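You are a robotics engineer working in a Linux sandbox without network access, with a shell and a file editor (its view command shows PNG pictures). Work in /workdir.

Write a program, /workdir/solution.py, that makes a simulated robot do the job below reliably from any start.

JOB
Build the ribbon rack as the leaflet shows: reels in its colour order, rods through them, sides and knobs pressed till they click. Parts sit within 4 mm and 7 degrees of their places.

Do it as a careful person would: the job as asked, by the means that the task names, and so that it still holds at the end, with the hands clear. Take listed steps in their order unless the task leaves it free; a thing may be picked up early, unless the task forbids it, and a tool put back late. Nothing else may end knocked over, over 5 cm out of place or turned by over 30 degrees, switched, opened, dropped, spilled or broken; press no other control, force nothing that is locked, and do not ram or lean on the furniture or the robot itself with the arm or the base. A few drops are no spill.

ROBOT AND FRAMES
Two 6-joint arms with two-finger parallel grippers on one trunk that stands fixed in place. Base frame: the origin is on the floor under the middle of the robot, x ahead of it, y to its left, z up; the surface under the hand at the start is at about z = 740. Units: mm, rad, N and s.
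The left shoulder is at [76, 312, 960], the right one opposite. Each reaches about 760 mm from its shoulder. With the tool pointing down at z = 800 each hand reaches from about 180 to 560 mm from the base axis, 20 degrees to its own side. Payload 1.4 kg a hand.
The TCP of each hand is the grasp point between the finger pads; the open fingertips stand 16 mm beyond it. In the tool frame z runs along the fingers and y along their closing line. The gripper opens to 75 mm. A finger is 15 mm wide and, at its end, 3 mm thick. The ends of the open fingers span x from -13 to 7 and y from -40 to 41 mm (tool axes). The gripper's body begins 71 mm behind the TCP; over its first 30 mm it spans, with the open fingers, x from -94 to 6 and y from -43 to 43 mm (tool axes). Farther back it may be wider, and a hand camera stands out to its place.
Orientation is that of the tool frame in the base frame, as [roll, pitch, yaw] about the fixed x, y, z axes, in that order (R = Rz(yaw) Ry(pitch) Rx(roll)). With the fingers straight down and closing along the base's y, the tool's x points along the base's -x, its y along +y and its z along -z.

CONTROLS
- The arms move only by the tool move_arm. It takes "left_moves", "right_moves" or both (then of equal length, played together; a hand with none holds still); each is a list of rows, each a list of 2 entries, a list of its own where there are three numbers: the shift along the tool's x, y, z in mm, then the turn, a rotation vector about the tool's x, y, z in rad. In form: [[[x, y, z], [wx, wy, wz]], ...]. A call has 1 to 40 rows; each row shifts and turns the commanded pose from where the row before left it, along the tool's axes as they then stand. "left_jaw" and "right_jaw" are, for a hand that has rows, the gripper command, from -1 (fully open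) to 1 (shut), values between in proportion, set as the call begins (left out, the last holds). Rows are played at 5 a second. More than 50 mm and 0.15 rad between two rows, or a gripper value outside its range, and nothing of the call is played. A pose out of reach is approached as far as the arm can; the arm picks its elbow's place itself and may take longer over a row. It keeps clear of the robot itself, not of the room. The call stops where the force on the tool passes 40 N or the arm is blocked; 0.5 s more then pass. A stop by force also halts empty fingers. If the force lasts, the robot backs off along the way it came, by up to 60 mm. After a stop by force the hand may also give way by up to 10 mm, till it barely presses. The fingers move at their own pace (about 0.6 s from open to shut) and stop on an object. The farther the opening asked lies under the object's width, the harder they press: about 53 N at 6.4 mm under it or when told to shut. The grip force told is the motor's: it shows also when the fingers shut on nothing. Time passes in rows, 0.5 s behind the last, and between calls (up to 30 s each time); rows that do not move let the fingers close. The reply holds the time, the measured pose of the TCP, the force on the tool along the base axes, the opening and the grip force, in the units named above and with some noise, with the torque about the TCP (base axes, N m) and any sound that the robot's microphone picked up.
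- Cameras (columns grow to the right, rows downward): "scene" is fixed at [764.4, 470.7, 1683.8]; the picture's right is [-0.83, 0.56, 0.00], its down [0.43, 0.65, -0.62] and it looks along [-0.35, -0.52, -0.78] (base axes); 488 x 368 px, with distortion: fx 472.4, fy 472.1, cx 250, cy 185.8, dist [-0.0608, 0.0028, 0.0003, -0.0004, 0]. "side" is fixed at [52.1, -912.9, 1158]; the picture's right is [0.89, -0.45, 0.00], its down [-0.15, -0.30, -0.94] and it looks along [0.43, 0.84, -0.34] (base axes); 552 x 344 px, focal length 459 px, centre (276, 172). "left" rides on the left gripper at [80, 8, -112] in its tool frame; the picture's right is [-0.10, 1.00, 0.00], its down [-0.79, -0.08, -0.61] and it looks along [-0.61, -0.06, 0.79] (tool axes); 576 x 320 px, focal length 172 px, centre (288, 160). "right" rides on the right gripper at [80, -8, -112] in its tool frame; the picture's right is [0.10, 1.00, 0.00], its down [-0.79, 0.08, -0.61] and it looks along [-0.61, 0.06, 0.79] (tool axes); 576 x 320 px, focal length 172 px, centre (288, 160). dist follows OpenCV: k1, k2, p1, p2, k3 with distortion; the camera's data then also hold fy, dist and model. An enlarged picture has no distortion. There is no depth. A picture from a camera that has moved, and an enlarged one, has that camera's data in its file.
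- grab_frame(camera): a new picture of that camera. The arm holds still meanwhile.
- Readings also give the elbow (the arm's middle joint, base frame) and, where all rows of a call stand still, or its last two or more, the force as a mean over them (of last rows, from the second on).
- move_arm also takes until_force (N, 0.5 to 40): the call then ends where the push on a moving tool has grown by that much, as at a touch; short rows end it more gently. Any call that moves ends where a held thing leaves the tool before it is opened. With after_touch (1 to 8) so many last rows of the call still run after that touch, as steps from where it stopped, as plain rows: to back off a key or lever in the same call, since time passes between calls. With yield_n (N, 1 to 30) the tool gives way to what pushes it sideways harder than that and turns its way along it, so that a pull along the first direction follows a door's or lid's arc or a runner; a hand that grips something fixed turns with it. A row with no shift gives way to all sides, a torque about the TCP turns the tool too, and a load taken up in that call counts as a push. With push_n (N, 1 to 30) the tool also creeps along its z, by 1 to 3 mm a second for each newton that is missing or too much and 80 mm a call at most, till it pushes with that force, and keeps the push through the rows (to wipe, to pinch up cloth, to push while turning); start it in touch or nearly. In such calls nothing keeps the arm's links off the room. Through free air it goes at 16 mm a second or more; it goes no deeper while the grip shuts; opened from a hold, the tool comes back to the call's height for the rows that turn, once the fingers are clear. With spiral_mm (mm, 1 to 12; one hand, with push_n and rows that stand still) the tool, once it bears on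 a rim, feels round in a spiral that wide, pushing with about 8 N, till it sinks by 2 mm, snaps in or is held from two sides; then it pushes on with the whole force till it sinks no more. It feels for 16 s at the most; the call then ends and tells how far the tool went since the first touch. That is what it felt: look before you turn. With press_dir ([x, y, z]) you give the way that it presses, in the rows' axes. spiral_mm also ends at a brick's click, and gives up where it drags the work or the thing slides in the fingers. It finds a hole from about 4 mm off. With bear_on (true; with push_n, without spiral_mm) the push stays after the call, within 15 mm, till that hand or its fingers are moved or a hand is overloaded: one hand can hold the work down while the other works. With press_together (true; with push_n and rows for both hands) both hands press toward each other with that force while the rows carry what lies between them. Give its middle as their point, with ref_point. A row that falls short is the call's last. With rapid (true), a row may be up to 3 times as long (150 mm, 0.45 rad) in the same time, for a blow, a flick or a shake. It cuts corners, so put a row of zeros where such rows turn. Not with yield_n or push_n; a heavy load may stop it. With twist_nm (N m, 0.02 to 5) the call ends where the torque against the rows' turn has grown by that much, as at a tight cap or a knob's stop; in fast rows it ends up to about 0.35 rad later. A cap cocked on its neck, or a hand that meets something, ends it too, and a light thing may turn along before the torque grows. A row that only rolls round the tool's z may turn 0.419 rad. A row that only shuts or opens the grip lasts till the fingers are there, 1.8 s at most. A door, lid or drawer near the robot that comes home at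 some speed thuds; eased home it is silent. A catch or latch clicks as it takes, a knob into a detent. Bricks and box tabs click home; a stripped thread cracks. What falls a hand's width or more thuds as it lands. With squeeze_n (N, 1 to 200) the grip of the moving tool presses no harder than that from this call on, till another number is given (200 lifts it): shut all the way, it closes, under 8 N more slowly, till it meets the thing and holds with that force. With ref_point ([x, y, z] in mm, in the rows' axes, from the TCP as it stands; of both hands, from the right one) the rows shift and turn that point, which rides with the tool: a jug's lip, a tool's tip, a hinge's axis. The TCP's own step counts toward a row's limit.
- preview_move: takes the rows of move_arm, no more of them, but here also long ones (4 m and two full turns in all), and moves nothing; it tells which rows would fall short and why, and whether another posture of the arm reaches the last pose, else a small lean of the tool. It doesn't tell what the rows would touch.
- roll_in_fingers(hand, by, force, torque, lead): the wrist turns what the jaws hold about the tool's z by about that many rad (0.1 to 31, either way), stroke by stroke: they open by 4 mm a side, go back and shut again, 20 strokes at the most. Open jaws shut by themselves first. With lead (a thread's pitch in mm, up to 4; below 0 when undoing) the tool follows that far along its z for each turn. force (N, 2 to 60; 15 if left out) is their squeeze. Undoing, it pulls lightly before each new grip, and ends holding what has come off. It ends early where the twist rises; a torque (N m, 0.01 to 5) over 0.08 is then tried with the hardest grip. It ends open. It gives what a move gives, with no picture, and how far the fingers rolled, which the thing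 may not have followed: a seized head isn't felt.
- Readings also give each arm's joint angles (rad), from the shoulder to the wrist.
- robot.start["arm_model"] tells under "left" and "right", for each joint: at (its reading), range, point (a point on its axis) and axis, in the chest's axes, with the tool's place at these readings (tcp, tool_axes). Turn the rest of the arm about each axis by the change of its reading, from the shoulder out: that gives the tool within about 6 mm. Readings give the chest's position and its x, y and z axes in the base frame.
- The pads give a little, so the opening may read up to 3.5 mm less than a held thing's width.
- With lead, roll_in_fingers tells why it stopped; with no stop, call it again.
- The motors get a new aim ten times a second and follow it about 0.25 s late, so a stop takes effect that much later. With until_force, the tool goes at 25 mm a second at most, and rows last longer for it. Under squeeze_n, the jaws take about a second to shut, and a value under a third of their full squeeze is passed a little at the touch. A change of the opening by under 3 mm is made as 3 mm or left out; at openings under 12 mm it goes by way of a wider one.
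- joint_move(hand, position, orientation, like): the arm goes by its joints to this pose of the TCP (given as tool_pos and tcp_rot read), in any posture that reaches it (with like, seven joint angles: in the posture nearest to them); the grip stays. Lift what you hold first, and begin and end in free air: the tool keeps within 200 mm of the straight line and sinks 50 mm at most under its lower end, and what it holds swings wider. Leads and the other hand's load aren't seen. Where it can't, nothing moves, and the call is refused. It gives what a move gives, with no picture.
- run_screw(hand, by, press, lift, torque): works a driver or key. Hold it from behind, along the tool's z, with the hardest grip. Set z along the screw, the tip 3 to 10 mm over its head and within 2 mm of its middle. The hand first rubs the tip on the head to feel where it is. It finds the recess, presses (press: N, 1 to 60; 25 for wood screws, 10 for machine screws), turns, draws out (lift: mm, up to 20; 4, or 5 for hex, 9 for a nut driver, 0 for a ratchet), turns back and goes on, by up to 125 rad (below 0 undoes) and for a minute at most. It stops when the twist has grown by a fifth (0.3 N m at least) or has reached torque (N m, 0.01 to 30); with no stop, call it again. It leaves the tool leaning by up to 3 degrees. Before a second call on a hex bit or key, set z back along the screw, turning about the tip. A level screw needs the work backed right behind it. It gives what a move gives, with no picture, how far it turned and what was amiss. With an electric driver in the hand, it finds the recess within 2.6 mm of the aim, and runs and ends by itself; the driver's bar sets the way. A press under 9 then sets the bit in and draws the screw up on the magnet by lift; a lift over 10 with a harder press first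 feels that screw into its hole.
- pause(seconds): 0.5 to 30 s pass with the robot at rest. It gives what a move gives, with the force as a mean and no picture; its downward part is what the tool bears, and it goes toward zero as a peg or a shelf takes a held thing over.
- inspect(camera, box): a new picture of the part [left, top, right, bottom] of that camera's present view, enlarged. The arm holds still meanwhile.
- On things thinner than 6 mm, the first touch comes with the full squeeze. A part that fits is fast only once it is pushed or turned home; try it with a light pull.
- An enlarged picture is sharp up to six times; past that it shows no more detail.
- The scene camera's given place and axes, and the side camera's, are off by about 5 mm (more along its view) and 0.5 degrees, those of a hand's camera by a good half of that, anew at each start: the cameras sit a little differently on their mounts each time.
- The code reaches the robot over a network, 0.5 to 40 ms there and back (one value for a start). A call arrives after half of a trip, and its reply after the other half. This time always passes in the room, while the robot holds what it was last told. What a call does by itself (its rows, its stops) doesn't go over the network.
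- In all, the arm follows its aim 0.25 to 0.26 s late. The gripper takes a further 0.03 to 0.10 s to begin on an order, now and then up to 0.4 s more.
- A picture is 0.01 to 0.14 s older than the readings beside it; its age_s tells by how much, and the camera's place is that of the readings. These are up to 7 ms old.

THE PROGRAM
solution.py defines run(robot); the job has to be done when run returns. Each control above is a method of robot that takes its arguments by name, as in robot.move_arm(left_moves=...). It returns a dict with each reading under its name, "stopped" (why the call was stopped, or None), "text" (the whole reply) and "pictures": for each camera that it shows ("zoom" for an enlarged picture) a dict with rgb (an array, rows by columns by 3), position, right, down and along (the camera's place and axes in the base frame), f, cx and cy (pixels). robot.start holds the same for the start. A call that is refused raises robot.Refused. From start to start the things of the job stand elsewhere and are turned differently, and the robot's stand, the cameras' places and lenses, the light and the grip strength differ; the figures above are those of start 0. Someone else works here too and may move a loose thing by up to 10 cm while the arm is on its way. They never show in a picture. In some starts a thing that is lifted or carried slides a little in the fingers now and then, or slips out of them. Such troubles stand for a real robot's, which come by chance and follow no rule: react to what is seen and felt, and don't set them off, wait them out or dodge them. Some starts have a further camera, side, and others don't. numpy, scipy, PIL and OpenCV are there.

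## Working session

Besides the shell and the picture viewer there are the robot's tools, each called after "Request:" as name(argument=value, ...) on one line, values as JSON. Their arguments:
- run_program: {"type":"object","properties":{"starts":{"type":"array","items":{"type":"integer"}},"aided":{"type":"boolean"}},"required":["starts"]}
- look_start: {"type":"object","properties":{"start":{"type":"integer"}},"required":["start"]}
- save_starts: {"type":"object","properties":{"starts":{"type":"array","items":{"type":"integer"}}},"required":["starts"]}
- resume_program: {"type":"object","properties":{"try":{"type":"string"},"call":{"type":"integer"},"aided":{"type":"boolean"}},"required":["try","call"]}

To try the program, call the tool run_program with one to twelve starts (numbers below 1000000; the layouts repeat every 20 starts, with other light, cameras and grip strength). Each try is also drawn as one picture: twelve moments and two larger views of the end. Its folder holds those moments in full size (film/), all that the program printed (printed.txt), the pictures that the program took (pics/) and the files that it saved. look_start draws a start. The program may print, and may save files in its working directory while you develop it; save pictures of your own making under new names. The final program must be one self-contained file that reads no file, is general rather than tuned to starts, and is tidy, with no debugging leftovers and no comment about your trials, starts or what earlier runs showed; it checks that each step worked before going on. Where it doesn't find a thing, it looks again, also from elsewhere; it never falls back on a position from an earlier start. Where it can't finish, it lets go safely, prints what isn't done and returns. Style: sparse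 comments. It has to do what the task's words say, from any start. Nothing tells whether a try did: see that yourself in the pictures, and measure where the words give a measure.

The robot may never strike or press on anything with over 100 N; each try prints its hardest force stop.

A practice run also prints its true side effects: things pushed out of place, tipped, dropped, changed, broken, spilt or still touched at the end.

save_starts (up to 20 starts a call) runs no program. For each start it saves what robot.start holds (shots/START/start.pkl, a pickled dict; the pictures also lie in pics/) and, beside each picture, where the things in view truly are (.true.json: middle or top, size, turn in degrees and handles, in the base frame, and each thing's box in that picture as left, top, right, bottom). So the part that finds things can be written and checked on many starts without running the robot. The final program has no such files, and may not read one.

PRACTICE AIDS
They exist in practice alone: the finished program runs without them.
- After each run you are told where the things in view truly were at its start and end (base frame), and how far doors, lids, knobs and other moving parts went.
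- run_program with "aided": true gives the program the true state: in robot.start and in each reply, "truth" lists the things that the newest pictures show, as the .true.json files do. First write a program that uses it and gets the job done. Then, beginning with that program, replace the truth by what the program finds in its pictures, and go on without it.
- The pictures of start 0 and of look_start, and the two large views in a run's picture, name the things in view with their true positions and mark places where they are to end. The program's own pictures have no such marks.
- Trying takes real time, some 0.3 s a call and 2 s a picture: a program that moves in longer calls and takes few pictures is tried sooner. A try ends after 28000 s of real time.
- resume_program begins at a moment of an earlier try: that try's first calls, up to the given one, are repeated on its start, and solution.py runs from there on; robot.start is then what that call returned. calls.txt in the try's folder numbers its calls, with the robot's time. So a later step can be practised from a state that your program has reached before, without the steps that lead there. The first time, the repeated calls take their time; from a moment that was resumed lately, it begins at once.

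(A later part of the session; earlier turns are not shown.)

```bash
cd /workdir && cat src/a_math.py src/b_shapes.py src/c_kit.py src/c_kit2.py
```

```text
import itertools

import cv2
import numpy as np
from scipy.spatial import ConvexHull
from scipy.spatial.transform import Rotation

EX, EY, EZ = np.eye(3)


def rot(v):
    v = np.asarray(v, float)
    return cv2.Rodrigues(v)[0] if v.ndim == 1 else Rotation.from_rotvec(v).as_matrix()


def rotvec(R):
    return Rotation.from_matrix(R).as_rotvec()


def unit(v):
    v = np.asarray(v, float)
    return v / (np.linalg.norm(v, axis=-1, keepdims=True) + 1e-12)


def norm(v):
    return float(np.linalg.norm(v))


def pose(p=(0, 0, 0), R=np.eye(3)):
    T = np.zeros(np.broadcast_shapes(np.shape(p)[:-1], np.shape(R)[:-2]) + (4, 4))
    T[..., :3, :3], T[..., :3, 3], T[..., 3, 3] = R, p, 1
    return T


def turn(axis, degrees):
    return pose(R=rot(np.multiply.outer(np.radians(degrees), axis)))


def inv(T):
    return np.linalg.inv(T)


def apply(T, X):
    return np.asarray(X, float) @ T[:3, :3].T + T[:3, 3]


def nudged(T, d):
    """T shifted by d[:3] and turned about its own origin by d[3:], both in the outer frame."""
    d = np.asarray(d, float)
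    return pose(T[..., :3, 3] + d[..., :3], rot(d[..., 3:]) @ T[..., :3, :3] if d.shape[-1] > 3 else T[..., :3, :3])


def gap(A, B):
    """The nudge that takes A to B."""
    return np.concatenate([B[..., :3, 3] - A[..., :3, 3], rotvec(B[..., :3, :3] @ A[..., :3, :3].swapaxes(-1, -2))], -1)


def lever(offset):
    """Turns a nudge about one point into the same nudge about the point `offset` farther."""
    A = np.eye(6)
    A[:3, 3:] = np.cross(offset, np.eye(3))
    return A


def swing(a, b):
    """The least rotation that takes direction a to direction b."""
    c = np.cross(unit(a), unit(b))
    return rot(unit(c) * np.arctan2(norm(c), unit(a) @ unit(b)))


def lattice(*axes):
    return np.stack(np.meshgrid(*axes, indexing="ij"), -1).reshape(-1, len(axes))
class Solid:
    """A convex piece: a box, a cylinder along one axis, or the hull of some points."""

    def __init__(self, lo, hi, colour, axis=None, points=None, edges=True):
        self.lo, self.hi = np.array(lo, float), np.array(hi, float)
        self.mid, self.half = (self.lo + self.hi) / 2, (self.hi - self.lo) / 2
        self.colour, self.axis, self.edges = np.array(colour, float), axis, edges
        self.reach = norm(self.half)
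        corners = np.array(list(itertools.product((-1, 1), repeat=3))) * self.half + self.mid
        if axis is not None:
            ring = self._ring(np.arange(24) * np.pi / 12)
            tip = np.eye(3)[axis]
            self.normals = np.vstack([tip, -tip, ring])
            self.offsets = self.normals @ self.mid + np.linalg.norm(self.normals * self.half, axis=1)
            self.points = np.vstack([self.mid + (ring[::2] + s * tip) * self.half for s in (-1, 1)])
            return
        self.points = corners if points is None else np.array(points, float)
        planes = np.unique(ConvexHull(self.points).equations.round(6), axis=0)
        self.normals, self.offsets = planes[:, :3], -planes[:, 3]
        on = np.abs(self.points @ self.normals.T - self.offsets) < 1e-3
        self.lines = [(self.points[i], self.points[j]) for i, j in itertools.combinations(range(len(on)), 2)
                      if (on[i] & on[j]).sum() >= 2]

    def _ring(self, a):
        ring = np.zeros((len(a), 3))
        ring[:, (self.axis + 1) % 3], ring[:, (self.axis + 2) % 3] = np.cos(a), np.sin(a)
        return ring

    def outline(self, eye, step):
        """Points and tangents along the edges, with a cylinder's limbs as seen from eye."""
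        out, lines = [], []
        if self.axis is None:
            lines = self.lines
        else:
            tip, r = np.eye(3)[self.axis], self.half[(self.axis + 1) % 3]
            n = max(12, int(2 * np.pi * r / step))
            a = (np.arange(n) + 0.5) * 2 * np.pi / n
            for s in (-1, 1):
                out.append((self.mid + (self._ring(a) + s * tip) * self.half, self._ring(a + np.pi / 2)))
            e = eye - self.mid
            u, v = e[(self.axis + 1) % 3], e[(self.axis + 2) % 3]
            if np.hypot(u, v) > r:
                limbs = self._ring(np.arctan2(v, u) + np.array([-1, 1]) * np.arccos(r / np.hypot(u, v)))
                lines = [(self.mid + (w - tip) * self.half, self.mid + (w + tip) * self.half) for w in limbs]
        for a, b in lines:
            length = norm(b - a)
            if length > 0.6 * step:
                n = max(1, int(length / step))
                out.append((a + np.outer((np.arange(n) + 0.5) / n, b - a), np.tile((b - a) / length, (n, 1))))
        if not out:
            return np.zeros((0, 3)), np.zeros((0, 3))
        return np.vstack([o[0] for o in out]), np.vstack([o[1] for o in out])

    def skin(self):
        """Points along the edges, for telling what comes near what."""
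        if self.reach > 400:
            return np.zeros((0, 3))
        return np.vstack([self.outline(self.mid + 1e3 * w, 2 + self.reach / 10)[0] for w in
                          ([EZ] if self.axis is None else np.delete(np.eye(3), self.axis, 0))])

    def distance(self, X):
        return (X @ self.normals.T - self.offsets).max(-1)


def box(x, y, z, colour, **kw):
    return Solid(*zip(sorted(x), sorted(y), sorted(z)), colour, **kw)


def cylinder(axis, span, radius, colour, at=(0, 0, 0), **kw):
    lo, hi = np.array(at, float) - radius, np.array(at, float) + radius
    lo[axis], hi[axis] = sorted(span)
    return Solid(lo, hi, colour, axis=axis, **kw)


def hull(points, colour, **kw):
    return Solid(np.min(points, 0), np.max(points, 0), colour, points=points, **kw)


class Body:
    def __init__(self, name, solids, T, kind=None):
        self.name, self.solids, self.T, self.kind = name, solids, T, kind or name
        self.lo, self.hi = np.array([s.lo for s in solids]), np.array([s.hi for s in solids])
        self.skin = np.vstack([s.skin() for s in solids])
        self.middle = (self.lo.min(0) + self.hi.max(0)) / 2
        self.reach = norm(self.hi.max(0) - self.middle)

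    @property
    def at(self):
        return self.T[:3, 3]

    def distance(self, X, limit):
        """Roughly the least distance of the points from the body, if it is under the limit."""
        X = (X - self.at) @ self.T[:3, :3]
        if len(X):
            for i in np.flatnonzero(((X.min(0) < self.hi + limit) & (X.max(0) > self.lo - limit)).all(1)):
                limit = min(limit, self.solids[i].distance(X).min())
        return limit


def clearance(these, those, limit=20):
    for a in these:
        skin = apply(a.T, a.skin)
        for b in those:
            if norm(apply(a.T, a.middle) - apply(b.T, b.middle)) < a.reach + b.reach + limit:
                limit = b.distance(skin, limit)
                limit = a.distance(apply(b.T, b.skin), limit)
    return limit
# The kit's drawing. Its frame lies on the mat, under the middle of the rack; the label faces -x.
MAT, TABLE, BLOCK = (122, 140, 162), (196, 165, 108), (186, 158, 112)
WALNUT, OAK, WHITE, BORE = (112, 76, 52), (200, 146, 84), (215, 212, 205), (95, 92, 88)
SHADOW, PLASTIC = (45, 30, 20), (38, 38, 38)
RIBBON = dict(red=(200, 45, 45), orange=(235, 130, 40), yellow=(230, 200, 50), green=(65, 155, 70),
              teal=(45, 170, 165), blue=(50, 95, 195), purple=(125, 70, 180), pink=(230, 130, 180))
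MAT_X, MAT_Y, GRID = (-115, 185), (-430, 430), 20
DECK, ROW, PITCH, SIDE_Y, AXLE, SIDE_TOP = 18.0, 45.0, 26.45, 61.1, 45.2, 89.6
CRADLES = dict(red=(115, -165), blue=(115, -235), purple=(-45, -165), green=(-45, -235),
               teal=(115, 165), yellow=(115, 235), orange=(-45, 165), pink=(-45, 235))
STORE_X = 35


def mat_solids():
    s = [box(MAT_X, MAT_Y, (-10, 0), MAT), box((-3000, 3000), (-3000, 3000), (-40, -10), TABLE, edges=False)]
    for x, y in CRADLES.values():
        s += [box((x + k * 16.7, x + k * 24.7), (y - 10.7, y + 10.7), (0, 7.1), BLOCK) for k in (-1, 1)]
    for g in (-1, 1):
        s.append(box((131, 159), (g * 36, g * 44), (0, 7.7), BLOCK))
        for k in (-1, 1):
            s.append(box((STORE_X + k * 9, STORE_X + k * 14), (g * 190, g * 210), (0, 3.7), BLOCK))
            s.append(box((STORE_X - 35, STORE_X + 35), (g * 375 + k * 6.6, g * 375 + k * 11.6), (0, 11.7), BLOCK))
            s += [box((x - 4, x + 4), (g * 305 + k * 5.7, g * 305 + k * 10.5), (0, 18.8), BLOCK) for x in (-15, 85)]
    return s


def base_solids():
    s = [box((-91.7, 84.7), (-84.7, 84.7), (0, DECK - 0.1), WALNUT),
         box((-89, -73.7), (-40, 40), (DECK - 1, DECK + 0.2), (235, 232, 220))]
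    for g in (-1, 1):
        x = g * ROW
        s.append(box((-40.6, 40.6), (g * 54.8, g * 67.4), (DECK - 1, DECK + 0.05), SHADOW))
        s += [box((x + k * 19.8, x + k * 24.9), (-54.3, 54.3), (DECK, DECK + 7.9), WALNUT) for k in (-1, 1)]
        s += [box((x - 19.8, x + 19.8), (k * PITCH - 1.5, k * PITCH + 1.5), (DECK, DECK + 7.9), WALNUT) for k in range(-2, 3)]
    return s


def reel_solids(colour):
    return [cylinder(1, (-10.7, -9.5), 27, WHITE), cylinder(1, (9.5, 10.7), 27, WHITE),
            cylinder(1, (-9.5, 9.5), 26.6, colour), cylinder(1, (-10.75, 10.75), 23, colour),
            cylinder(1, (-10.8, 10.8), 10.5, WHITE), cylinder(1, (-10.85, 10.85), 7.8, BORE)]


def side_solids():
    """Origin at the middle of the shoulder that comes to lie on the deck."""
    top = SIDE_TOP - DECK
    holes = [cylinder(1, (-5.9, 5.9), 5.7, (90, 60, 32), at=(g * ROW, 0, AXLE - DECK)) for g in (-1, 1)]
    return [box((-71.7, 71.7), (-5.85, 5.85), (0, top - 0.2), OAK), box((-40, 40), (-5.85, 5.85), (-12.3, 0), OAK),
            cylinder(2, (top - 0.2, top + 10.4), 4, OAK)] + holes


def rod_solids():
    """Origin under the head; the tip points along -y."""
    return [cylinder(1, (0.8, 14.6), 10.9, OAK), cylinder(1, (-144, 0.8), 4.95, OAK), cylinder(1, (-148, -144), 3, OAK, edges=False)]


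def knob_solids():
    """The hole opens toward +y."""
    return [cylinder(1, (-8.2, 9.9), 10.9, WALNUT), cylinder(1, (9, 9.95), 5, SHADOW)]


def rail_solids():
    holes = [cylinder(2, (-5.8, 5.8), 4.65, SHADOW, at=(0, g * SIDE_Y, 0)) for g in (-1, 1)]
    return [box((-10.75, 10.75), (-75.7, 75.7), (-5.75, 5.75), WALNUT)] + holes


def kit_bodies():
    """Every part where the kit stores it."""
    bodies = [Body("mat", mat_solids(), pose()), Body("base", base_solids(), pose()),
              Body("rail", rail_solids(), pose((145, 0, 14)))]
    bodies += [Body(c, reel_solids(RIBBON[c]), pose((x, y, 27)), "reel") for c, (x, y) in CRADLES.items()]
    for word, g in (("left", 1), ("right", -1)):
        bodies += [Body(word + " side", side_solids(), pose((STORE_X, g * 375, 12.5)), "side"),
                   Body(word + " rod", rod_solids(), pose((STORE_X - 66, g * 305, 19), rot(EZ * np.pi / 2)), "rod"),
                   Body(word + " knob", knob_solids(), pose((STORE_X, g * 200, 10.8)), "knob")]
    return {b.name: b for b in bodies}
def finger_solids(sign):
    """One finger in the tool's axes, its pad at y = 0."""
    def piece(*levels, **kw):
        return hull([(x, sign * y, z) for z, back, outer in levels for x in (back, 6.5) for y in (0, outer)], PLASTIC, **kw)
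    fin = [(x, sign * y, z) for x, z, outer in ((-50, -30, 8), (-50, -57, 20), (-94, -45, 12), (-94, -57, 14)) for y in (0, outer)]
    return [piece((16, -5, 2.2), (-12, -30, 7.3)), piece((-12, -30, 7.3), (-30, -52, 14), (-52, -52, 23.5)),
            piece((-52, -52, 23.5), (-76, -48, 23.5), edges=False), hull(fin, PLASTIC, edges=False)]


def palm_solids():
    return [box((-94, 7), (-43, 43), (-92, -64), PLASTIC, edges=False),
            cylinder(2, (-200, -92), 32, PLASTIC, at=(-44, 0, 0), edges=False)]


def camera_solids(y):
    cube = lattice((-14, 14), (-14, 14), (-26, 2)) @ rot(-0.66 * EY).T + (80, y, -112)
    stick = [(x, y + dy, z + dz) for x, z in ((-14, -150), (85, -130)) for dy in (-8, 8) for dz in (-9, 9)]
    return [hull(cube, PLASTIC, edges=False), hull(stick, PLASTIC, edges=False)]
```

```bash
cd /workdir && cat src/d_vision.py src/d_vision2.py src/d_vision3.py
```

```text
class Eye:
    """A camera pose (x right, y down, z along) that several pictures may share."""

    def __init__(self, T):
        self.T = T


class View:
    def __init__(self, picture, eye):
        self.eye, self.f = eye, float(picture["f"])
        self.centre = np.array([picture["cx"], picture["cy"]], float) - 0.5
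        rgb = np.ascontiguousarray(picture["rgb"][..., :3])
        if picture.get("dist") is not None:
            K = np.array([[self.f, 0, self.centre[0]], [0, picture.get("fy", self.f), self.centre[1]], [0, 0, 1]])
            flat = K.copy()
            flat[1, 1] = self.f
            rgb = cv2.undistort(rgb, K, np.array(picture["dist"], float), None, flat)
        self.rgb = rgb
        self.size = np.array(rgb.shape[1::-1])
        self.tone = cv2.GaussianBlur(tone(rgb), (0, 0), 0.7)

    def project(self, X):
        C = apply(inv(self.eye.T), X)
        return self.centre + self.f * C[..., :2] / np.maximum(C[..., 2:], 1.0), C[..., 2]

    def rays(self, uv):
        d = (np.asarray(uv, float) - self.centre) / self.f
        return np.concatenate([d, np.ones(d.shape[:-1] + (1,))], -1) @ self.eye.T[:3, :3].T

    def inside(self, uv, margin=0):
        return ((uv >= margin) & (uv <= self.size - 1 - margin)).all(-1)


def tone(rgb):
    return np.log(np.asarray(rgb, np.float32) + 25)


def camera_pose(picture):
    R = np.column_stack([picture[k] for k in ("right", "down", "along")])
    return pose(picture["position"], Rotation.from_matrix(R).as_matrix())


def cast(bodies, origin, rays):
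    """First hit of each ray: its depth, the solid's running number and its shaded colour."""
    depth, which = np.full(len(rays), np.inf), np.full(len(rays), -1)
    colour = np.zeros((len(rays), 3))
    length = np.linalg.norm(rays, axis=1)
    k = -1
    for body in bodies:
        R = body.T[:3, :3]
        o, d = (origin - body.at) @ R, rays @ R
        mids = np.array([s.mid for s in body.solids]) - o
        reach = np.array([s.reach for s in body.solids])
        slack = (mids ** 2).sum(1) - reach ** 2
        near = (mids @ d.T >= np.sqrt(np.maximum(slack, 0))[:, None] * length) | (slack < 0)[:, None]
        for s, mask in zip(body.solids, near):
            k += 1
            i = np.flatnonzero(mask)
            if not len(i):
                continue
            slope = d[i] @ s.normals.T + 1e-12
            t = (s.offsets - s.normals @ o) / slope
            entering = np.where(slope < 0, t, -np.inf)
            face = entering.argmax(1)
            enter = entering[np.arange(len(i)), face]
            hit = (enter < np.where(slope > 0, t, np.inf).min(1)) & (enter > 0) & (enter < depth[i])
            i, up = i[hit], s.normals[face[hit]] @ R[2]
            depth[i], which[i] = enter[hit], k
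            colour[i] = s.colour * (0.68 + 0.32 * up[:, None])
    return depth, which, colour


class Edges:
    """Visible points of the model's edges in one view, with the change of colour expected across each."""

    def __init__(self, view, bodies, wanted, spacing=7.0, grid=True):
        self.view, self.bodies = view, bodies
        eye = view.eye.T[:3, 3]
        parts, k = [], -1
        for b, body in enumerate(bodies):
            local = apply(inv(body.T), eye)
            for s in body.solids:
                k += 1
                if body not in wanted or not s.edges:
                    continue
                uv, z = view.project(apply(body.T, s.mid))
                if z < -s.reach or (z > 2 * s.reach and not view.inside(uv, -2.5 * view.f * s.reach / z)):
                    continue
                P, D = s.outline(local, max(1.0, spacing * max(norm(local - s.mid), 80) / view.f))
                parts.append((P, D, np.full(len(P), b), np.full(len(P), k), np.zeros(len(P), bool)))
            if body.name == "mat" and body in wanted and grid:
                P, D = grid_marks()
                first = k + 1 - len(body.solids)
                parts.append((P, D, np.full(len(P), b), np.full(len(P), first), np.ones(len(P), bool)))
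        parts.append((np.zeros((0, 3)), np.zeros((0, 3)), np.zeros(0, int), np.zeros(0, int), np.zeros(0, bool)))
        self.P, self.D, self.body, self.solid, self.ridge = (np.concatenate(c) for c in zip(*parts))
        X, D = self.world()
        self.uv, z = view.project(X)
        t = view.project(X + 0.1 * D)[0] - self.uv
        self.tangent = unit(t)
        self.normal = self.tangent[:, ::-1] * [1, -1]
        self.z = z
        across = np.abs((unit(X - eye) * np.cross(D, EZ)).sum(1))
        fine = view.f / np.maximum(z, 1) * np.sqrt(np.maximum(1 - across ** 2, 0)) > 0.75
        self.keep((z > 20) & view.inside(self.uv, 4) & (np.linalg.norm(t, axis=1) * z > 0.025 * view.f) & (fine | ~self.ridge))
        wide = np.where(self.ridge, 3.0, 1.1)[:, None] * self.normal
        n = len(self.uv)
        depth, which, colour = cast(bodies, eye, view.rays(np.vstack([self.uv - wide, self.uv + wide])))
        own = (which.reshape(2, n) == self.solid)
        clear = depth.reshape(2, n).min(0) > self.z - 2.0 - 6 * self.z / view.f
        change = tone(colour[n:]) - tone(colour[:n])
        self.change = np.where(self.ridge[:, None], 0.1, change)
        sharp = own.any(0) & clear & (np.linalg.norm(change, axis=1) > 0.22) & (which.reshape(2, n) >= 0).all(0)
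        self.keep(np.where(self.ridge, own.all(0), sharp))

    def keep(self, mask):
        for name, value in list(vars(self).items()):
            if isinstance(value, np.ndarray):
                setattr(self, name, value[mask])

    def world(self):
        T = np.array([b.T for b in self.bodies])[self.body]
        return np.einsum("nij,nj->ni", T[:, :3, :3], self.P) + T[:, :3, 3], np.einsum("nij,nj->ni", T[:, :3, :3], self.D)

    def search(self, reach):
        """How well the picture answers at each whole offset along the normals, and the best three spots."""
        n = len(self.uv)
        self.answer = np.zeros((n, 2 * reach + 3))
        self.spots, self.strength = np.zeros((n, 3)), np.zeros((n, 3))
        if not n:
            return
        offsets = np.arange(-reach - 3, reach + 4)
        line = self.uv[:, None] + offsets[:, None] * self.normal[:, None]
        profile = np.zeros((n, len(offsets), 3))
        for along in (-2.0, -0.7, 0.7, 2.0):
            at = (line + along * self.tangent[:, None]).astype(np.float32)
            profile += cv2.remap(self.view.tone, at[..., 0], at[..., 1], cv2.INTER_LINEAR, borderMode=cv2.BORDER_REPLICATE) / 4
        step = profile[:, 3:-1] - profile[:, 1:-3]
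        crest = np.minimum(profile[:, 2:-2] - profile[:, :-4], profile[:, 2:-2] - profile[:, 4:]).mean(2)
        bend = (profile[:, 2:-2] - (profile[:, :-4] + profile[:, 4:]) / 2).mean(2)
        size = np.linalg.norm(self.change, axis=1)[:, None]
        fit = np.einsum("nkc,nc->nk", step, self.change) / size
        alike = np.clip((fit / (np.linalg.norm(step, axis=2) + 1e-6) - 0.45) / 0.35, 0, 1)
        ridge = self.ridge[:, None]
        raw = np.where(ridge, bend, fit)
        self.answer = np.where(ridge, np.clip(crest / 0.035, 0, 1) * (crest < 0.3),
                               np.clip(fit / (0.1 + 0.22 * size), 0, 1) * alike)
        a, b, c = raw[:, :-2], raw[:, 1:-1], raw[:, 2:]
        peak = np.where((b > a) & (b >= c) & (self.answer[:, 1:-1] > 0.3), self.answer[:, 1:-1] + 0.3 * np.tanh(b), 0)
        best = np.argsort(-peak, axis=1)[:, :3]
        fine = np.arange(-reach, reach + 1) + 0.5 * (a - c) / np.minimum(a - 2 * b + c, -1e-9) * (peak > 0)
        self.spots = np.take_along_axis(fine, best, 1)
        self.strength = np.minimum(np.take_along_axis(peak, best, 1), 1)

    def residuals(self, scale):
        """Distance to the likeliest spot, its weight, and its slope with respect to a shift of the point."""
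        X = self.world()[0]
        uv, z = self.view.project(X)
        miss = self.spots - ((uv - self.uv) * self.normal).sum(1)[:, None]
        weight = self.strength / (1 + (miss / scale) ** 2) ** 2
        pick = weight.argmax(1)[:, None]
        flat = (uv - self.view.centre) / self.view.f
        slope = np.column_stack([self.normal, -(self.normal * flat).sum(1)]) * (self.view.f / z)[:, None]
        return X, np.take_along_axis(miss, pick, 1)[:, 0], np.take_along_axis(weight, pick, 1)[:, 0], slope @ self.view.eye.T[:3, :3].T


def grid_marks():
    xs, ys = (np.arange(lo + GRID, hi, GRID) for lo, hi in (MAT_X, MAT_Y))
    a = [(x, y + k * GRID, 0) for x in xs for y in ys[:-1] for k in (0.3, 0.7)]
    b = [(x + k * GRID, y, 0) for x in xs[:-1] for y in ys for k in (0.3, 0.7)]
    return np.array(a + b), np.array([EY] * len(a) + [EX] * len(b))
def spread(shift, turn, about=(0, 0, 0)):
    """Information matrix of a nudge that is known to `shift` mm and `turn` rad at the offset `about`."""
    A = lever(about)
    return A.T @ np.diag(1 / np.r_[np.broadcast_to(shift, 3), np.broadcast_to(turn, 3)] ** 2) @ A


def fit(views, bodies, wanted, free, stages, riding=()):
    """Move the eyes and bodies in `free` (thing -> information matrix) till the edges lie on the pictures' edges.

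    Bodies in `riding` (body -> eye) are carried along with that eye. Returns the edges and the covariances.
    """
    things, riding = list(free), dict(riding)
    slot = {t: slice(6 * i, 6 * i + 6) for i, t in enumerate(things)}
    moved = np.zeros(6 * len(things))
    prior = np.zeros((len(moved), len(moved)))
    for t in things:
        prior[slot[t], slot[t]] = free[t]
    for reach, scales in stages:
        sets = [Edges(v, bodies, wanted) for v in views]
        for E in sets:
            E.search(reach)
        for scale in np.repeat(scales, 2):
            H, g = prior.copy(), -prior @ moved
            for E in sets:
                X, miss, weight, slope = E.residuals(scale)
                A = np.zeros((len(X), len(moved)))

                def pull(thing, rows, sign):
                    if thing in slot:
                        A[rows, slot[thing]] += sign * np.hstack([slope[rows], np.cross(X[rows] - thing.T[:3, 3], slope[rows])])

                pull(E.view.eye, slice(None), -1)
                for b in np.unique(E.body):
                    pull(bodies[b], E.body == b, 1)
                    pull(riding.get(bodies[b]), E.body == b, 1)
                weight = weight / (1.5 * scale) ** 2
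                H, g = H + (A.T * weight) @ A, g + (A.T * weight) @ miss
            step = np.linalg.solve(H, g)
            moved += step
            for t in sorted(things, key=lambda t: isinstance(t, Eye)):
                before, t.T = t.T, nudged(t.T, step[slot[t]])
                for body, eye in riding.items():
                    if eye is t:
                        body.T = t.T @ inv(before) @ body.T
    C = np.linalg.inv(H)
    return sets, {t: C[slot[t], slot[t]] for t in things}


def agreement(sets, bodies=None, scale=1.5):
    """The share of expected edge points that the pictures confirm, and their number."""
    hits = total = 0
    for E in sets:
        rows = np.ones(len(E.uv), bool) if bodies is None else np.isin(E.body, [i for i, b in enumerate(E.bodies) if b in bodies])
        if rows.any():
            hits, total = hits + (E.residuals(scale)[2][rows] > 0.3).sum(), total + rows.sum()
    return hits / max(total, 1), int(total)


def scan(E, moves, blur=1.6, most=500):
    """Score of each rigid move (4 x 4, in the kit's frame) of the edge points."""
    rows = np.flatnonzero(~E.ridge)
    if not len(rows):
        return np.zeros(len(moves))
    rows = rows[np.linspace(0, len(rows) - 1, min(most, len(rows))).astype(int)]
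    soft = cv2.GaussianBlur(E.view.tone, (0, 0), blur)
    slopes = np.stack(np.gradient(soft, axis=(1, 0)), -1).reshape(-1, 6) * 2.5 * blur
    size = np.linalg.norm(E.change[rows], axis=1)
    expect = (unit(E.change[rows])[:, :, None] * E.normal[rows][:, None]).reshape(-1, 6).astype(np.float32)
    X = np.c_[E.world()[0][rows], np.ones(len(rows))]
    scores = []
    for chunk in np.array_split(inv(E.view.eye.T) @ moves, len(moves) // 400 + 1):
        C = X @ chunk[:, :3].transpose(0, 2, 1)
        uv = np.rint(E.view.centre + E.view.f * C[..., :2] / np.maximum(C[..., 2:], 1)).astype(int)
        seen = E.view.inside(uv)
        got = slopes[(uv[..., 1] * E.view.size[0] + uv[..., 0]) * seen]
        along = (got * expect).sum(-1)
        alike = np.clip(along / (np.linalg.norm(got, axis=-1) + 0.03), 0, 1)
        scores.append((np.clip(along / (0.1 + 0.3 * size), 0, 1) * alike ** 2 * seen).mean(1))
    return np.concatenate(scores)


def turns_about(point, vectors):
    moves = np.tile(np.eye(4), (len(vectors), 1, 1))
    moves[:, :3, :3] = Rotation.from_rotvec(vectors).as_matrix()
    moves[:, :3, 3] = point - moves[:, :3, :3] @ point
    return moves


def peaks(scores, places, apart, count):
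    chosen = []
    for i in np.argsort(-scores)[:2000]:
        if all(norm(places[i] - places[j]) > apart for j in chosen):
            chosen.append(i)
            if len(chosen) == count:
                break
    return chosen


WIDE = ((12, (7, 5, 3.5)), (6, (2.5, 1.7)), (4, (1.3, 1.0)))
NARROW = WIDE[1:]
def locate(view, bodies, wanted, doubt, riding=()):
    """Find the eye when it may be turned by `doubt` rad from where it is thought to be."""
    eye, start = view.eye, view.eye.T
    held = {body: inv(start) @ body.T for body in riding}
    step = max(2.4 / view.f, doubt / 12)
    steps = np.arange(-doubt, doubt + 1e-6, step)
    turns = lattice(steps, steps, np.linspace(-0.7, 0.7, 2 * int(doubt / 0.04) + 3) * doubt) @ start[:3, :3].T
    moves = turns_about(start[:3, 3], turns)
    scores = scan(Edges(view, bodies, wanted, grid=False), moves, max(1.6, 0.6 * step * view.f))
    found = []
    for i in peaks(scores, turns, 3 * step, 3):
        eye.T = inv(moves[i]) @ start
        for body, T in held.items():
            body.T = eye.T @ T
        sets, _ = fit([view], bodies, wanted, {eye: spread(15, 0.1)}, WIDE, dict.fromkeys(riding, eye))
        found.append((agreement(sets)[0], eye.T))
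        if found[-1][0] > 0.55:
            break
    score, eye.T = max(found, key=lambda f: f[0])
    for body, T in held.items():
        body.T = eye.T @ T
    return score


def find_kit(picture, bodies, height, cell=8, half=480):
    """The kit's pose in the base frame, the camera's in the kit's, and how well the picture bears them out."""
    camera = camera_pose(picture)
    view = View(picture, Eye(camera))
    xs, ys = np.arange(-half, 900 + half, cell), np.arange(-600 - half, 600 + half, cell)
    uv, depth = view.project(lattice(xs, ys, [height + 10]).reshape(len(xs), len(ys), 3))
    uv = np.where(depth[..., None] > 100, uv, -1e3).astype(np.float32)
    plan = cv2.remap(cv2.GaussianBlur(view.tone, (0, 0), 1.2), uv[..., 0], uv[..., 1], cv2.INTER_LINEAR,
                     borderValue=view.tone.mean((0, 1)).tolist())
    span = np.arange(-half, half + 1, cell)
    spots = lattice(span, span, [0])
    drawn = tone(cast(bodies, 5000 * EZ, spots - 5000 * EZ)[2]).reshape(len(span), len(span), 3)
    within = (np.abs(spots[:, :2] - (np.mean(MAT_X), 0)) < (np.ptp(MAT_X) / 2 + 25, MAT_Y[1] + 25)).all(1)
    within = within.reshape(len(span), -1).astype(np.float32)
    hue = np.array([[0.4, 0.4, 0.4], [1.5, 0, -1.5], [-1, 2, -1]], np.float32).T
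    plan, drawn = plan @ hue, cv2.GaussianBlur(drawn, (0, 0), 0.8) @ hue
    guesses = []
    for yaw in range(0, 360, 4):
        M = cv2.getRotationMatrix2D((half / cell, half / cell), yaw, 1)
        mask = cv2.warpAffine(within, M, within.shape)[..., None]
        turned = cv2.warpAffine(drawn, M, within.shape)
        match = cv2.matchTemplate(plan, (turned - (turned * mask).sum((0, 1)) / mask.sum()) * mask, cv2.TM_CCORR)
        i, j = np.unravel_index(match.argmax(), match.shape)
        guesses.append((match.max(), pose((xs[i] + half, ys[j] + half, height)) @ turn(EZ, yaw)))
    found = []
    for _, guess in sorted(guesses, key=lambda g: -g[0])[:2]:
        view.eye.T = inv(guess) @ camera
        found.append((locate(view, bodies, bodies, 0.025), view.eye.T))
    score, eye = max(found, key=lambda f: f[0])
    kit = camera @ inv(eye)
    return pose(kit[:3, 3], swing(kit[:3, 2], EZ) @ kit[:3, :3]), eye, score
```

```bash
cd /workdir && cat src/e_chain.py src/f_arm.py src/g_cell.py
```

```text
class Chain:
    """An arm's kinematics, for one posture or a stack of them."""

    def __init__(self, model, chest):
        self.used = [i for i, a in enumerate(model["axis"]) if norm(a) > 0.5]
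        self.at, self.range = (np.array(model[k], float)[self.used] for k in ("at", "range"))
        self.axis = unit(np.array(model["axis"], float)[self.used] @ chest[:3, :3].T)
        self.point = apply(chest, np.array(model["point"], float)[self.used])
        self.cross = np.cross(np.eye(3), self.axis[:, None])
        R = Rotation.from_matrix(np.array(model["tool_axes"], float).T).as_matrix()
        self.tool = chest @ pose(model["tcp"], R)

    def forward(self, q):
        """The tool's pose, its Jacobian and the joints' places."""
        a = (q - self.at)[..., None, None]
        turns = np.eye(3) + np.sin(a) * self.cross + (1 - np.cos(a)) * (self.cross @ self.cross)
        R, p = np.eye(3), np.zeros(3)
        axes, points = np.zeros((2,) + q.shape + (3,))
        for i in range(6):
            axes[..., i, :], points[..., i, :] = R @ self.axis[i], R @ self.point[i] + p
            R = R @ turns[..., i, :, :]
            p = points[..., i, :] - R @ self.point[i]
        T = pose(p, R) @ self.tool
        J = np.concatenate([np.cross(axes, T[..., None, :3, 3] - points), axes], -1)
        return T, J.swapaxes(-1, -2), points

    def bent(self, T):
        """A half-bent posture that faces T."""
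        a, b = self.point[3] - self.point[0], T[..., :3, 3] - self.point[0]
        bearing = np.arctan2(a[0] * b[..., 1] - a[1] * b[..., 0], a[0] * b[..., 0] + a[1] * b[..., 1])
        q = np.zeros(bearing.shape + (6,)) + (0, 0.7, 1.5, 0.6, np.pi / 2, 0)
        q[..., 0] = self.at[0] + bearing * self.axis[0, 2]
        return q

    def inverse(self, T, q=None):
        """Joint angles for T, from the posture q on, and whether they reach it."""
        q = self.bent(T) if q is None else np.broadcast_to(q, T.shape[:-2] + (6,))
        scale = np.array([1, 1, 1, 250, 250, 250.0])
        for _ in range(25):
            now, J, _ = self.forward(q)
            e, Jt = gap(now, T) * scale, J.swapaxes(-1, -2) * scale
            miss = np.linalg.norm(e, axis=-1)
            if miss.max() < 0.02:
                break
            damping = (1 + 20 * miss)[..., None, None] * np.eye(6)
            step = np.linalg.solve(Jt @ Jt.swapaxes(-1, -2) + damping, Jt @ e[..., None])[..., 0]
            q = np.clip(q + step / np.maximum(1, np.abs(step).max(-1, keepdims=True) / 0.6), *self.range.T)
        return q, miss < 0.5

    def weight(self, q):
        """Roughly the torque of the arm's own weight on each joint."""
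        T, J, points = self.forward(q)
        hand = T[..., :3, 3] - 130 * T[..., :3, 2] - 44 * T[..., :3, 0]
        torque = np.zeros(q.shape)
        for last, mass, at in ((2, 1.4, points[..., 1:3, :].mean(-2)), (3, 1.0, points[..., 2:4, :].mean(-2)),
                               (4, 0.5, points[..., 3, :]), (6, 1.0, hand)):
            torque[..., :last] -= 0.0098 * mass * np.cross(J[..., 3:, :].swapaxes(-1, -2), at[..., None, :] - points)[..., :last, 2]
        return torque
class Snag(Exception):
    """A step did not work out."""


class Arm:
    """One arm: where its tool truly is, and how to get it to a place in spite of friction, play and sag.

    The true pose differs from the read one by a model (joint zeros, play, flex, a shift, the tool's seat and
    a local rest) that a Kalman filter learns from the hand camera.
    """

    ZERO, PLAY, FLEX, SHIFT, SEAT, REST = (slice(a, b) for a, b in ((0, 6), (6, 12), (12, 18), (18, 21), (21, 27), (27, 33)))
    DOUBT = np.r_[[0.06] * 6, 0.003, 0.001, 0.001, [0.003] * 3, 0, 0.003, 0.004, [0.015] * 3, [18] * 3,
                  [1.5] * 3, [0.008] * 3, [1.0] * 3, [0.005] * 3]

    def __init__(self, name, reply, kit):
        self.name, self.kit = name, kit
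        self.chain = Chain(reply["arm_model"][name], inv(kit) @ pose(reply["chest position"], np.transpose(reply["chest axes"])))
        self.x, self.P = np.zeros(33), np.diag(self.DOUBT ** 2)
        self.x[self.PLAY] = 0.003, 0.001, 0.001, 0.004, 0.004, 0.004
        self.drag = np.array([[-9, -31, -23, -26, -20, -18], [8, 26, 10, 28, 20, 18]]) / 1000
        self.slack, self.heading, self.run, self.q = np.zeros(6), np.zeros(6), np.zeros(6), self.chain.at
        self.read(reply)
        self.aim, self.slack = self.q.copy(), np.zeros(6)
        self.mount = inv(self.read_pose) @ inv(kit) @ camera_pose(reply["pictures"][name])
        self.fingers = [Body("finger", finger_solids(g), pose()) for g in (-1, 1)]
        self.palm = Body("palm", palm_solids() + camera_solids(self.mount[1, 3]), pose())
        lengths = np.linalg.norm(np.diff(self.chain.point[1:4], axis=0), axis=1)
        self.links = [Body("link", [cylinder(2, (-35, n + 35), 42, PLASTIC, edges=False)], pose()) for n in (*lengths, 74)]
        self.load = self.grip = None

    def read(self, reply):
        told = {key: np.array(reply[f"{self.name}_{key}"], float) for key in ("tool_pos", "tcp_rot", "joint angles", "wrist_force")}
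        self.read_pose = inv(self.kit) @ pose(told["tool_pos"], Rotation.from_euler("xyz", told["tcp_rot"]).as_matrix())
        self.force, self.opening = told["wrist_force"] @ self.kit[:3, :3], float(reply[self.name + "_opening"])
        q = told["joint angles"][self.chain.used]
        T, J, _ = self.chain.forward(q)
        weight = np.r_[[100.0] * 3, [1e6] * 3]
        q = q + np.linalg.solve((J.T * weight) @ J + 5e6 * np.eye(6), (J.T * weight) @ gap(T, self.read_pose))
        self.moved, self.q = q - self.q, q
        self.slack = np.clip(self.slack + self.moved / self.play, -1, 1)
        keep = np.exp(-np.abs(self.moved).sum() / 1.2)
        self.x[self.REST] *= keep
        self.P[self.REST] *= keep
        self.P[:, self.REST] *= keep
        self.P[self.REST, self.REST] += np.diag(self.DOUBT[self.REST] ** 2) * (1.01 - keep ** 2)

    @property
    def play(self):
        return np.maximum(self.x[self.PLAY], 0.0008)

    @property
    def posture(self):
        return self.q - self.play * self.slack

    @property
    def tool(self):
        return self.forward(self.posture)[0]

    def forward(self, posture):
        T, J, points = self.chain.forward(posture + self.x[self.ZERO] + self.x[self.FLEX] * self.chain.weight(posture))
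        T = nudged(T @ nudged(np.eye(4), self.x[self.SEAT]), self.x[self.REST] + np.r_[self.x[self.SHIFT], 0, 0, 0])
        return T, J, points + self.x[self.SHIFT]

    def inverse(self, T, near=None):
        """Postures that truly put the tool at T, and how far they stay from the joints' ends (below 0: out of reach)."""
        T = nudged(T, -self.x[self.REST] - np.r_[self.x[self.SHIFT], 0, 0, 0]) @ inv(nudged(np.eye(4), self.x[self.SEAT]))
        u, reached = self.chain.inverse(T, near)
        q = u - self.x[self.ZERO]
        for _ in range(2):
            q = u - self.x[self.ZERO] - self.x[self.FLEX] * self.chain.weight(q)
        room = np.minimum(q - self.chain.range[:, 0] - (0, 0, 0.4, 0, 0, 0), self.chain.range[:, 1] - q).min(-1)
        return q, np.where(reached, room - 0.06, -1)

    def hand(self, tool=None, opening=None):
        """The hand's bodies, placed at that pose."""
        self.palm.T = self.tool if tool is None else tool
        for g, finger in zip((-0.5, 0.5), self.fingers):
            finger.T = self.palm.T @ pose(EY * g * (self.opening if opening is None else opening))
        return self.fingers + [self.palm]

    def limb(self, posture=None):
        """The links' bodies, placed at that posture."""
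        tool, _, points = self.forward(self.posture if posture is None else posture)
        joints = [*points[1:4], apply(tool, (-45, 0, -166))]
        for link, a, b in zip(self.links, joints, joints[1:]):
            link.T = pose(a, swing(EZ, b - a))
        return self.links

    def slopes(self):
        T, J, _ = self.forward(self.posture)
        return np.hstack([J, -J * self.slack, J * self.chain.weight(self.q), np.eye(6, 3), np.kron(np.eye(2), T[:3, :3]), np.eye(6)])

    def doubt(self):
        """Covariance of the camera's pose."""
        H = lever(self.tool[:3, :3] @ self.mount[:3, 3]) @ self.slopes()
        return H @ self.P @ H.T

    def learn(self, eye, covariance):
        """Take in where the camera was seen to be."""
        A = lever(-eye[:3, :3] @ self.mount[:3, :3].T @ self.mount[:3, 3])
        noise = A @ covariance @ A.T + np.diag([0.1] * 3 + [0.001] * 3) ** 2
        before = self.x.copy()
        for _ in range(3):
            H = self.slopes()
            gain = self.P @ H.T @ np.linalg.inv(H @ self.P @ H.T + noise)
            self.x = before + gain @ (gap(self.tool, eye @ inv(self.mount)) + H @ (self.x - before))
        self.P = self.P - gain @ H @ self.P
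        self.P = (self.P + self.P.T) / 2

    def aims(self, path):
        """Joint commands that lead each joint by its friction and play along a path of postures."""
        out, at, aim, self.run = [], self.posture, self.aim, np.zeros(6)
        for step in path:
            way = np.sign(step - at) * (np.abs(step - at) > 3e-4)
            aim = np.where(way == 0, aim, step + self.play * way + np.where(way > 0, self.drag[1], self.drag[0]))
            self.run = np.where(way == 0, self.run, self.run * (way == self.heading) + np.abs(step - at))
            at, self.heading = np.where(way == 0, at, step), np.where(way == 0, self.heading, way)
            out.append(aim)
        return np.array(out)

    def note_drag(self):
        """Learn how far each joint trails its command, from those that have just made a run."""
        change = (self.aim - self.q - np.where(self.heading > 0, self.drag[1], self.drag[0])) * (self.run > 0.007)
        self.drag += np.clip(change, -0.02, 0.02) * np.where(self.heading > 0, [[0.15], [0.6]], [[0.6], [0.15]])
        self.slack = np.where(self.run > 0.007, self.heading, self.slack)

    def rows(self, aims):
        T = self.chain.forward(np.vstack([self.aim, aims]))[0]
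        steps = inv(T[:-1]) @ T[1:]
        return np.stack([steps[:, :3, 3], rotvec(steps[:, :3, :3])], 1)
MAT_HEIGHT, WIDEST = 750, 75
DOWN = turn(EY, 180)


def ease(n):
    return (1 - np.cos(np.pi * np.arange(1, n + 1) / n)) / 2


class Cell:
    """The robot and what it knows of the kit, all in the kit's frame."""

    def __init__(self, robot):
        self.robot, self.parts, self.heard = robot, kit_bodies(), []
        self.base = self.parts["base"]
        self.kit, eye = self.find_kit()
        self.scene = Eye(eye)
        self.arms = [Arm(name, robot.start, self.kit) for name in ("left", "right")]
        easel = [(x, y, z) for x, z in ((200, -10), (340, 250), (480, 250), (480, -10)) for y in (-350, 350)]
        self.keep_out = [Body("leaflet", [hull(easel, WHITE, edges=False)], pose()),
                         Body("trunk", [box((-150, 180), (-450, 450), (790, 885), PLASTIC, edges=False),
                                        box((-150, 60), (-60, 60), (885, 1500), PLASTIC, edges=False)], inv(self.kit))]

    def find_kit(self):
        picture = self.robot.start["pictures"]["scene"]
        for _ in range(3):
            kit, eye, score = find_kit(picture, list(self.parts.values()), MAT_HEIGHT)
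            if score > 0.45:
                return kit, eye
            picture = self.robot.grab_frame(camera="scene")["pictures"]["scene"]
        raise Snag("the kit is not in sight")

    def other(self, arm):
        return self.arms[arm is self.arms[0]]

    def call(self, control, **settings):
        reply = getattr(self.robot, control)(**settings)
        for arm in self.arms:
            arm.read(reply)
            if arm.load:
                arm.load.T = arm.tool @ arm.grip
        return reply

    # Seeing

    def picture(self, camera, eye, at=None, zoom=1):
        if zoom == 1:
            return View(self.robot.grab_frame(camera=camera)["pictures"][camera], eye)
        whole = View(self.robot.start["pictures"][camera], eye)
        half = np.rint(whole.size / zoom / 2)
        middle = np.rint(np.clip(whole.project(at)[0], half, whole.size - half))
        box = [int(v) for v in np.r_[middle - half, middle + half]]
        return View(self.robot.inspect(camera=camera, box=box)["pictures"]["zoom"], eye)

    def look(self, arm, loose=(), at=None, zoom=1):
        """Learn from the hand's camera where the hand is and where the `loose` bodies (body -> information) are.

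        Returns how well the picture bears out each of them.
        """
        loose, eye = dict(loose), Eye(arm.tool @ arm.mount)
        view = self.picture(arm.name, eye, at, zoom)
        riding = arm.hand() + ([arm.load] if arm.load else [])
        wanted = list(self.parts.values())
        bodies = wanted + arm.hand() + self.other(arm).hand() + self.other(arm).limb()
        anchors = [b for b in wanted if b not in riding]
        doubt = np.sqrt(np.diag(arm.doubt()))
        doubt = 2 * doubt[3:].max() + doubt[:3].max() / 150
        for wide in (doubt, 0.15):
            if wide * view.f > 6:
                locate(view, bodies, anchors, min(wide, 0.16), riding)
            sets, _ = fit([view], bodies, anchors, {eye: spread(5, 0.03)}, WIDE, dict.fromkeys(riding, eye))
            if agreement(sets)[0] > 0.45:
                break
        else:
            self.call("pause", seconds=0.5)
            raise Snag(f"the {arm.name} hand does not know its way")
        sets, C = fit([view], bodies, wanted, {eye: spread(3, 0.02), **loose}, WIDE if loose else NARROW, dict.fromkeys(riding, eye))
        if arm.load:
            arm.grip = arm.mount @ inv(eye.T) @ arm.load.T
        arm.learn(eye.T, C[eye])
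        if arm.load:
            arm.load.T = arm.tool @ arm.grip
        self.last = view, sets, C
        return {body: agreement(sets, [body])[0] for body in loose}

    def seat_camera(self, arm):
        """Find how the camera truly sits on the hand, from the fingers that it sees."""
        information = spread(4, 0.003)
        backdrop = Body("backdrop", [box((-5e3, 5e3), (-5e3, 5e3), (300, 400), (190, 190, 190), edges=False)], pose())
        for opening in (30, WIDEST):
            self.jaws(arm, opening)
            eye = Eye(arm.mount)
            view = self.picture(arm.name, eye, (0, 0, -10), 2)
            sets, C = fit([view], arm.hand(pose()) + [backdrop], arm.fingers, {eye: information}, ((20, (12, 8)),) + WIDE)
            if agreement(sets)[0] > 0.3:
                arm.mount, information = eye.T, np.linalg.inv(C[eye] + np.diag([0.3] * 3 + [0.002] * 3) ** 2)

    # Moving

    def play(self, aims, free=True, **settings):
        """Play joint commands (arm -> rows of angles), in as many rows and calls as the robot needs."""
        strides = [(np.linalg.norm(arm.rows(a), axis=2) / (46, 0.14)).max(1) for arm, a in aims.items()]
        cuts = np.max(strides, 0).astype(int) + 1
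        aims = {arm: np.vstack([np.linspace(p, q, n + 1)[1:] for p, q, n in zip(np.vstack([arm.aim, a]), a, cuts)])
                for arm, a in aims.items()}
        for i in range(0, cuts.sum(), 40):
            reply = self.call("move_arm", **{arm.name + "_moves": arm.rows(a[i:i + 40]).tolist() for arm, a in aims.items()}, **settings)
            for arm, a in aims.items():
                arm.aim = a[i:i + 40][-1]
            if reply["stopped"] or "out of reach" in reply["text"]:
                for arm in aims:
                    self.relax(arm)
                raise Snag("a move was cut short: " + str(reply["stopped"] or "out of reach"))
        for arm in aims if free else ():
            arm.note_drag()
        return reply

    def relax(self, arm):
        """Tell the arm to be where it is, which also makes its command known again."""
        T = self.kit @ arm.chain.forward(arm.q)[0]
        arm.aim = arm.q.copy()
        self.call("joint_move", hand=arm.name, position=T[:3, 3].tolist(),
                  orientation=Rotation.from_matrix(T[:3, :3]).as_euler("xyz").tolist(),
                  like=np.insert(arm.q, 2, 0).tolist())

    def jaws(self, arm, opening, squeeze=200):
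        self.play({arm: np.array([arm.aim] * 3)}, False, squeeze_n=squeeze,
                  **{arm.name + "_jaw": float(np.clip(1 - 2 * opening / WIDEST, -1, 1))})

    def line(self, arm, goal, pace):
        d = gap(arm.tool, goal)
        n = int(max(norm(d[:3]), 250 * norm(d[3:])) * 1.4 / pace) + 2
        path, room = arm.inverse(nudged(arm.tool, ease(n)[:, None] * d), arm.posture)
        if room.min() < -0.3:
            raise Snag(f"the {arm.name} hand cannot get there")
        return path

    def glide(self, arm, goal, pace=12, free=True):
        self.play({arm: arm.aims(self.line(arm, goal, pace))}, free)

    def run_up(self, arm, goal, back, free=True):
        """Back off and come in again: joints with friction make no small steps, but they end a run well."""
        (end, start), room = arm.inverse(np.array([goal, nudged(goal, back)]), arm.posture)
        if room.min() < -0.3:
            raise Snag(f"the {arm.name} hand cannot get there")
        lead, miss = start - end, end - arm.posture
        idle = np.abs(lead) < 0.008
        right = idle & (np.abs(miss) < (0.0008, 0.001, 0.001, 0.002, 0.002, 0.004))
        way = np.where(arm.heading == 0, np.sign(miss), arm.heading)
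        share = np.array([1, 1, 0.8, 0.6, 0.4, 0.2, 0])[:, None]
        path = end + np.where(idle, -0.012 * way * np.maximum(share - 0.3, 0) / 0.7, lead * share)
        self.play({arm: arm.aims(np.where(right, arm.posture, path))}, free)

    def settle(self, arm, goal, back, tolerance, point=(0, 0, 0), tries=6):
        """Bring a point of the tool to its place within the tolerance, which is tighter across `back` than along it."""
        for _ in range(tries):
            miss = apply(goal, point) - apply(arm.tool, point)
            along = miss @ unit(back)
            if max(norm(miss - along * unit(back)), abs(along) / 2.5, 50 * norm(gap(arm.tool, goal)[3:])) < tolerance:
                return True
            self.run_up(arm, goal, back)
        return False

    def obstacles(self, arm, but=()):
        others = [b for b in self.parts.values() if b is not arm.load and b not in but]
        return others + self.keep_out + self.other(arm).hand() + self.other(arm).limb()

    def room_at(self, arm, posture, obstacles, opening=None, limit=20):
        """The gap between the arm with its load and all else."""
        tool = arm.forward(posture)[0]
        moving = arm.hand(tool, opening) + arm.limb(posture)[1:]
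        if arm.load:
            arm.load.T = tool @ arm.grip
            moving.append(arm.load)
        least = clearance(moving, obstacles, limit)
        if arm.load:
            arm.load.T = arm.tool @ arm.grip
        return least

    def raised(self, arm, posture, height):
        tool = arm.forward(posture)[0]
        if tool[2, 3] >= height:
            return posture
        inward = unit((arm.chain.point[0] - tool[:3, 3]) * (1, 1, 0))
        up = nudged(tool, (height - tool[2, 3]) * EZ + np.outer((0, 20, 40, 80, -20, -50), inward))
        postures, room = arm.inverse(up, posture)
        return postures[(room > 0).argmax()]

    def travel(self, arm, end):
        """Go to a posture by the lowest way that keeps clear of everything."""
        obstacles = self.obstacles(arm)
        margin = 9 + 1.5 * np.sqrt(np.diag(arm.doubt())[:3].max())
        ends = [self.room_at(arm, p, obstacles, limit=margin) for p in (arm.posture, end)]
        best = None
        for height in (0, 100, 125, 150, 180, 220, 270):
            stops = [arm.posture, self.raised(arm, arm.posture, height), self.raised(arm, end, height), end]
            path = []
            for a, b in zip(stops, stops[1:]):
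                reach = np.abs((b - a) * (500, 500, 400, 300, 300, 250)).max()
                path += list(a + ease(int(reach / 25) + 2)[:, None] * (b - a)) if reach > 1 else []
            if not path:
                return
            points = arm.forward(np.array([arm.posture] + path))[0][:, :3, 3]
            needs = np.minimum(margin, np.min([e - 1.5 + 0.1 * np.linalg.norm(points[1:] - p, axis=1)
                                               for e, p in zip(ends, points[[0, -1]])], 0))
            lack = max(need - self.room_at(arm, p, obstacles, limit=margin) for p, need in zip(path, needs))
            if best is None or lack < best[0] - 1:
                best = lack, path
            if lack <= 0:
                break
        if best[0] > margin - 3:
            raise Snag(f"the {arm.name} arm has no clear way")
        self.play({arm: arm.aims(best[1])})

    def park(self, arm):
        spot = inv(self.kit) @ pose((270, 430 if arm.name == "left" else -430, 1010)) @ DOWN
        if norm(arm.tool[:3, 3] - spot[:3, 3]) > 40:
            self.travel(arm, arm.inverse(spot)[0])
```

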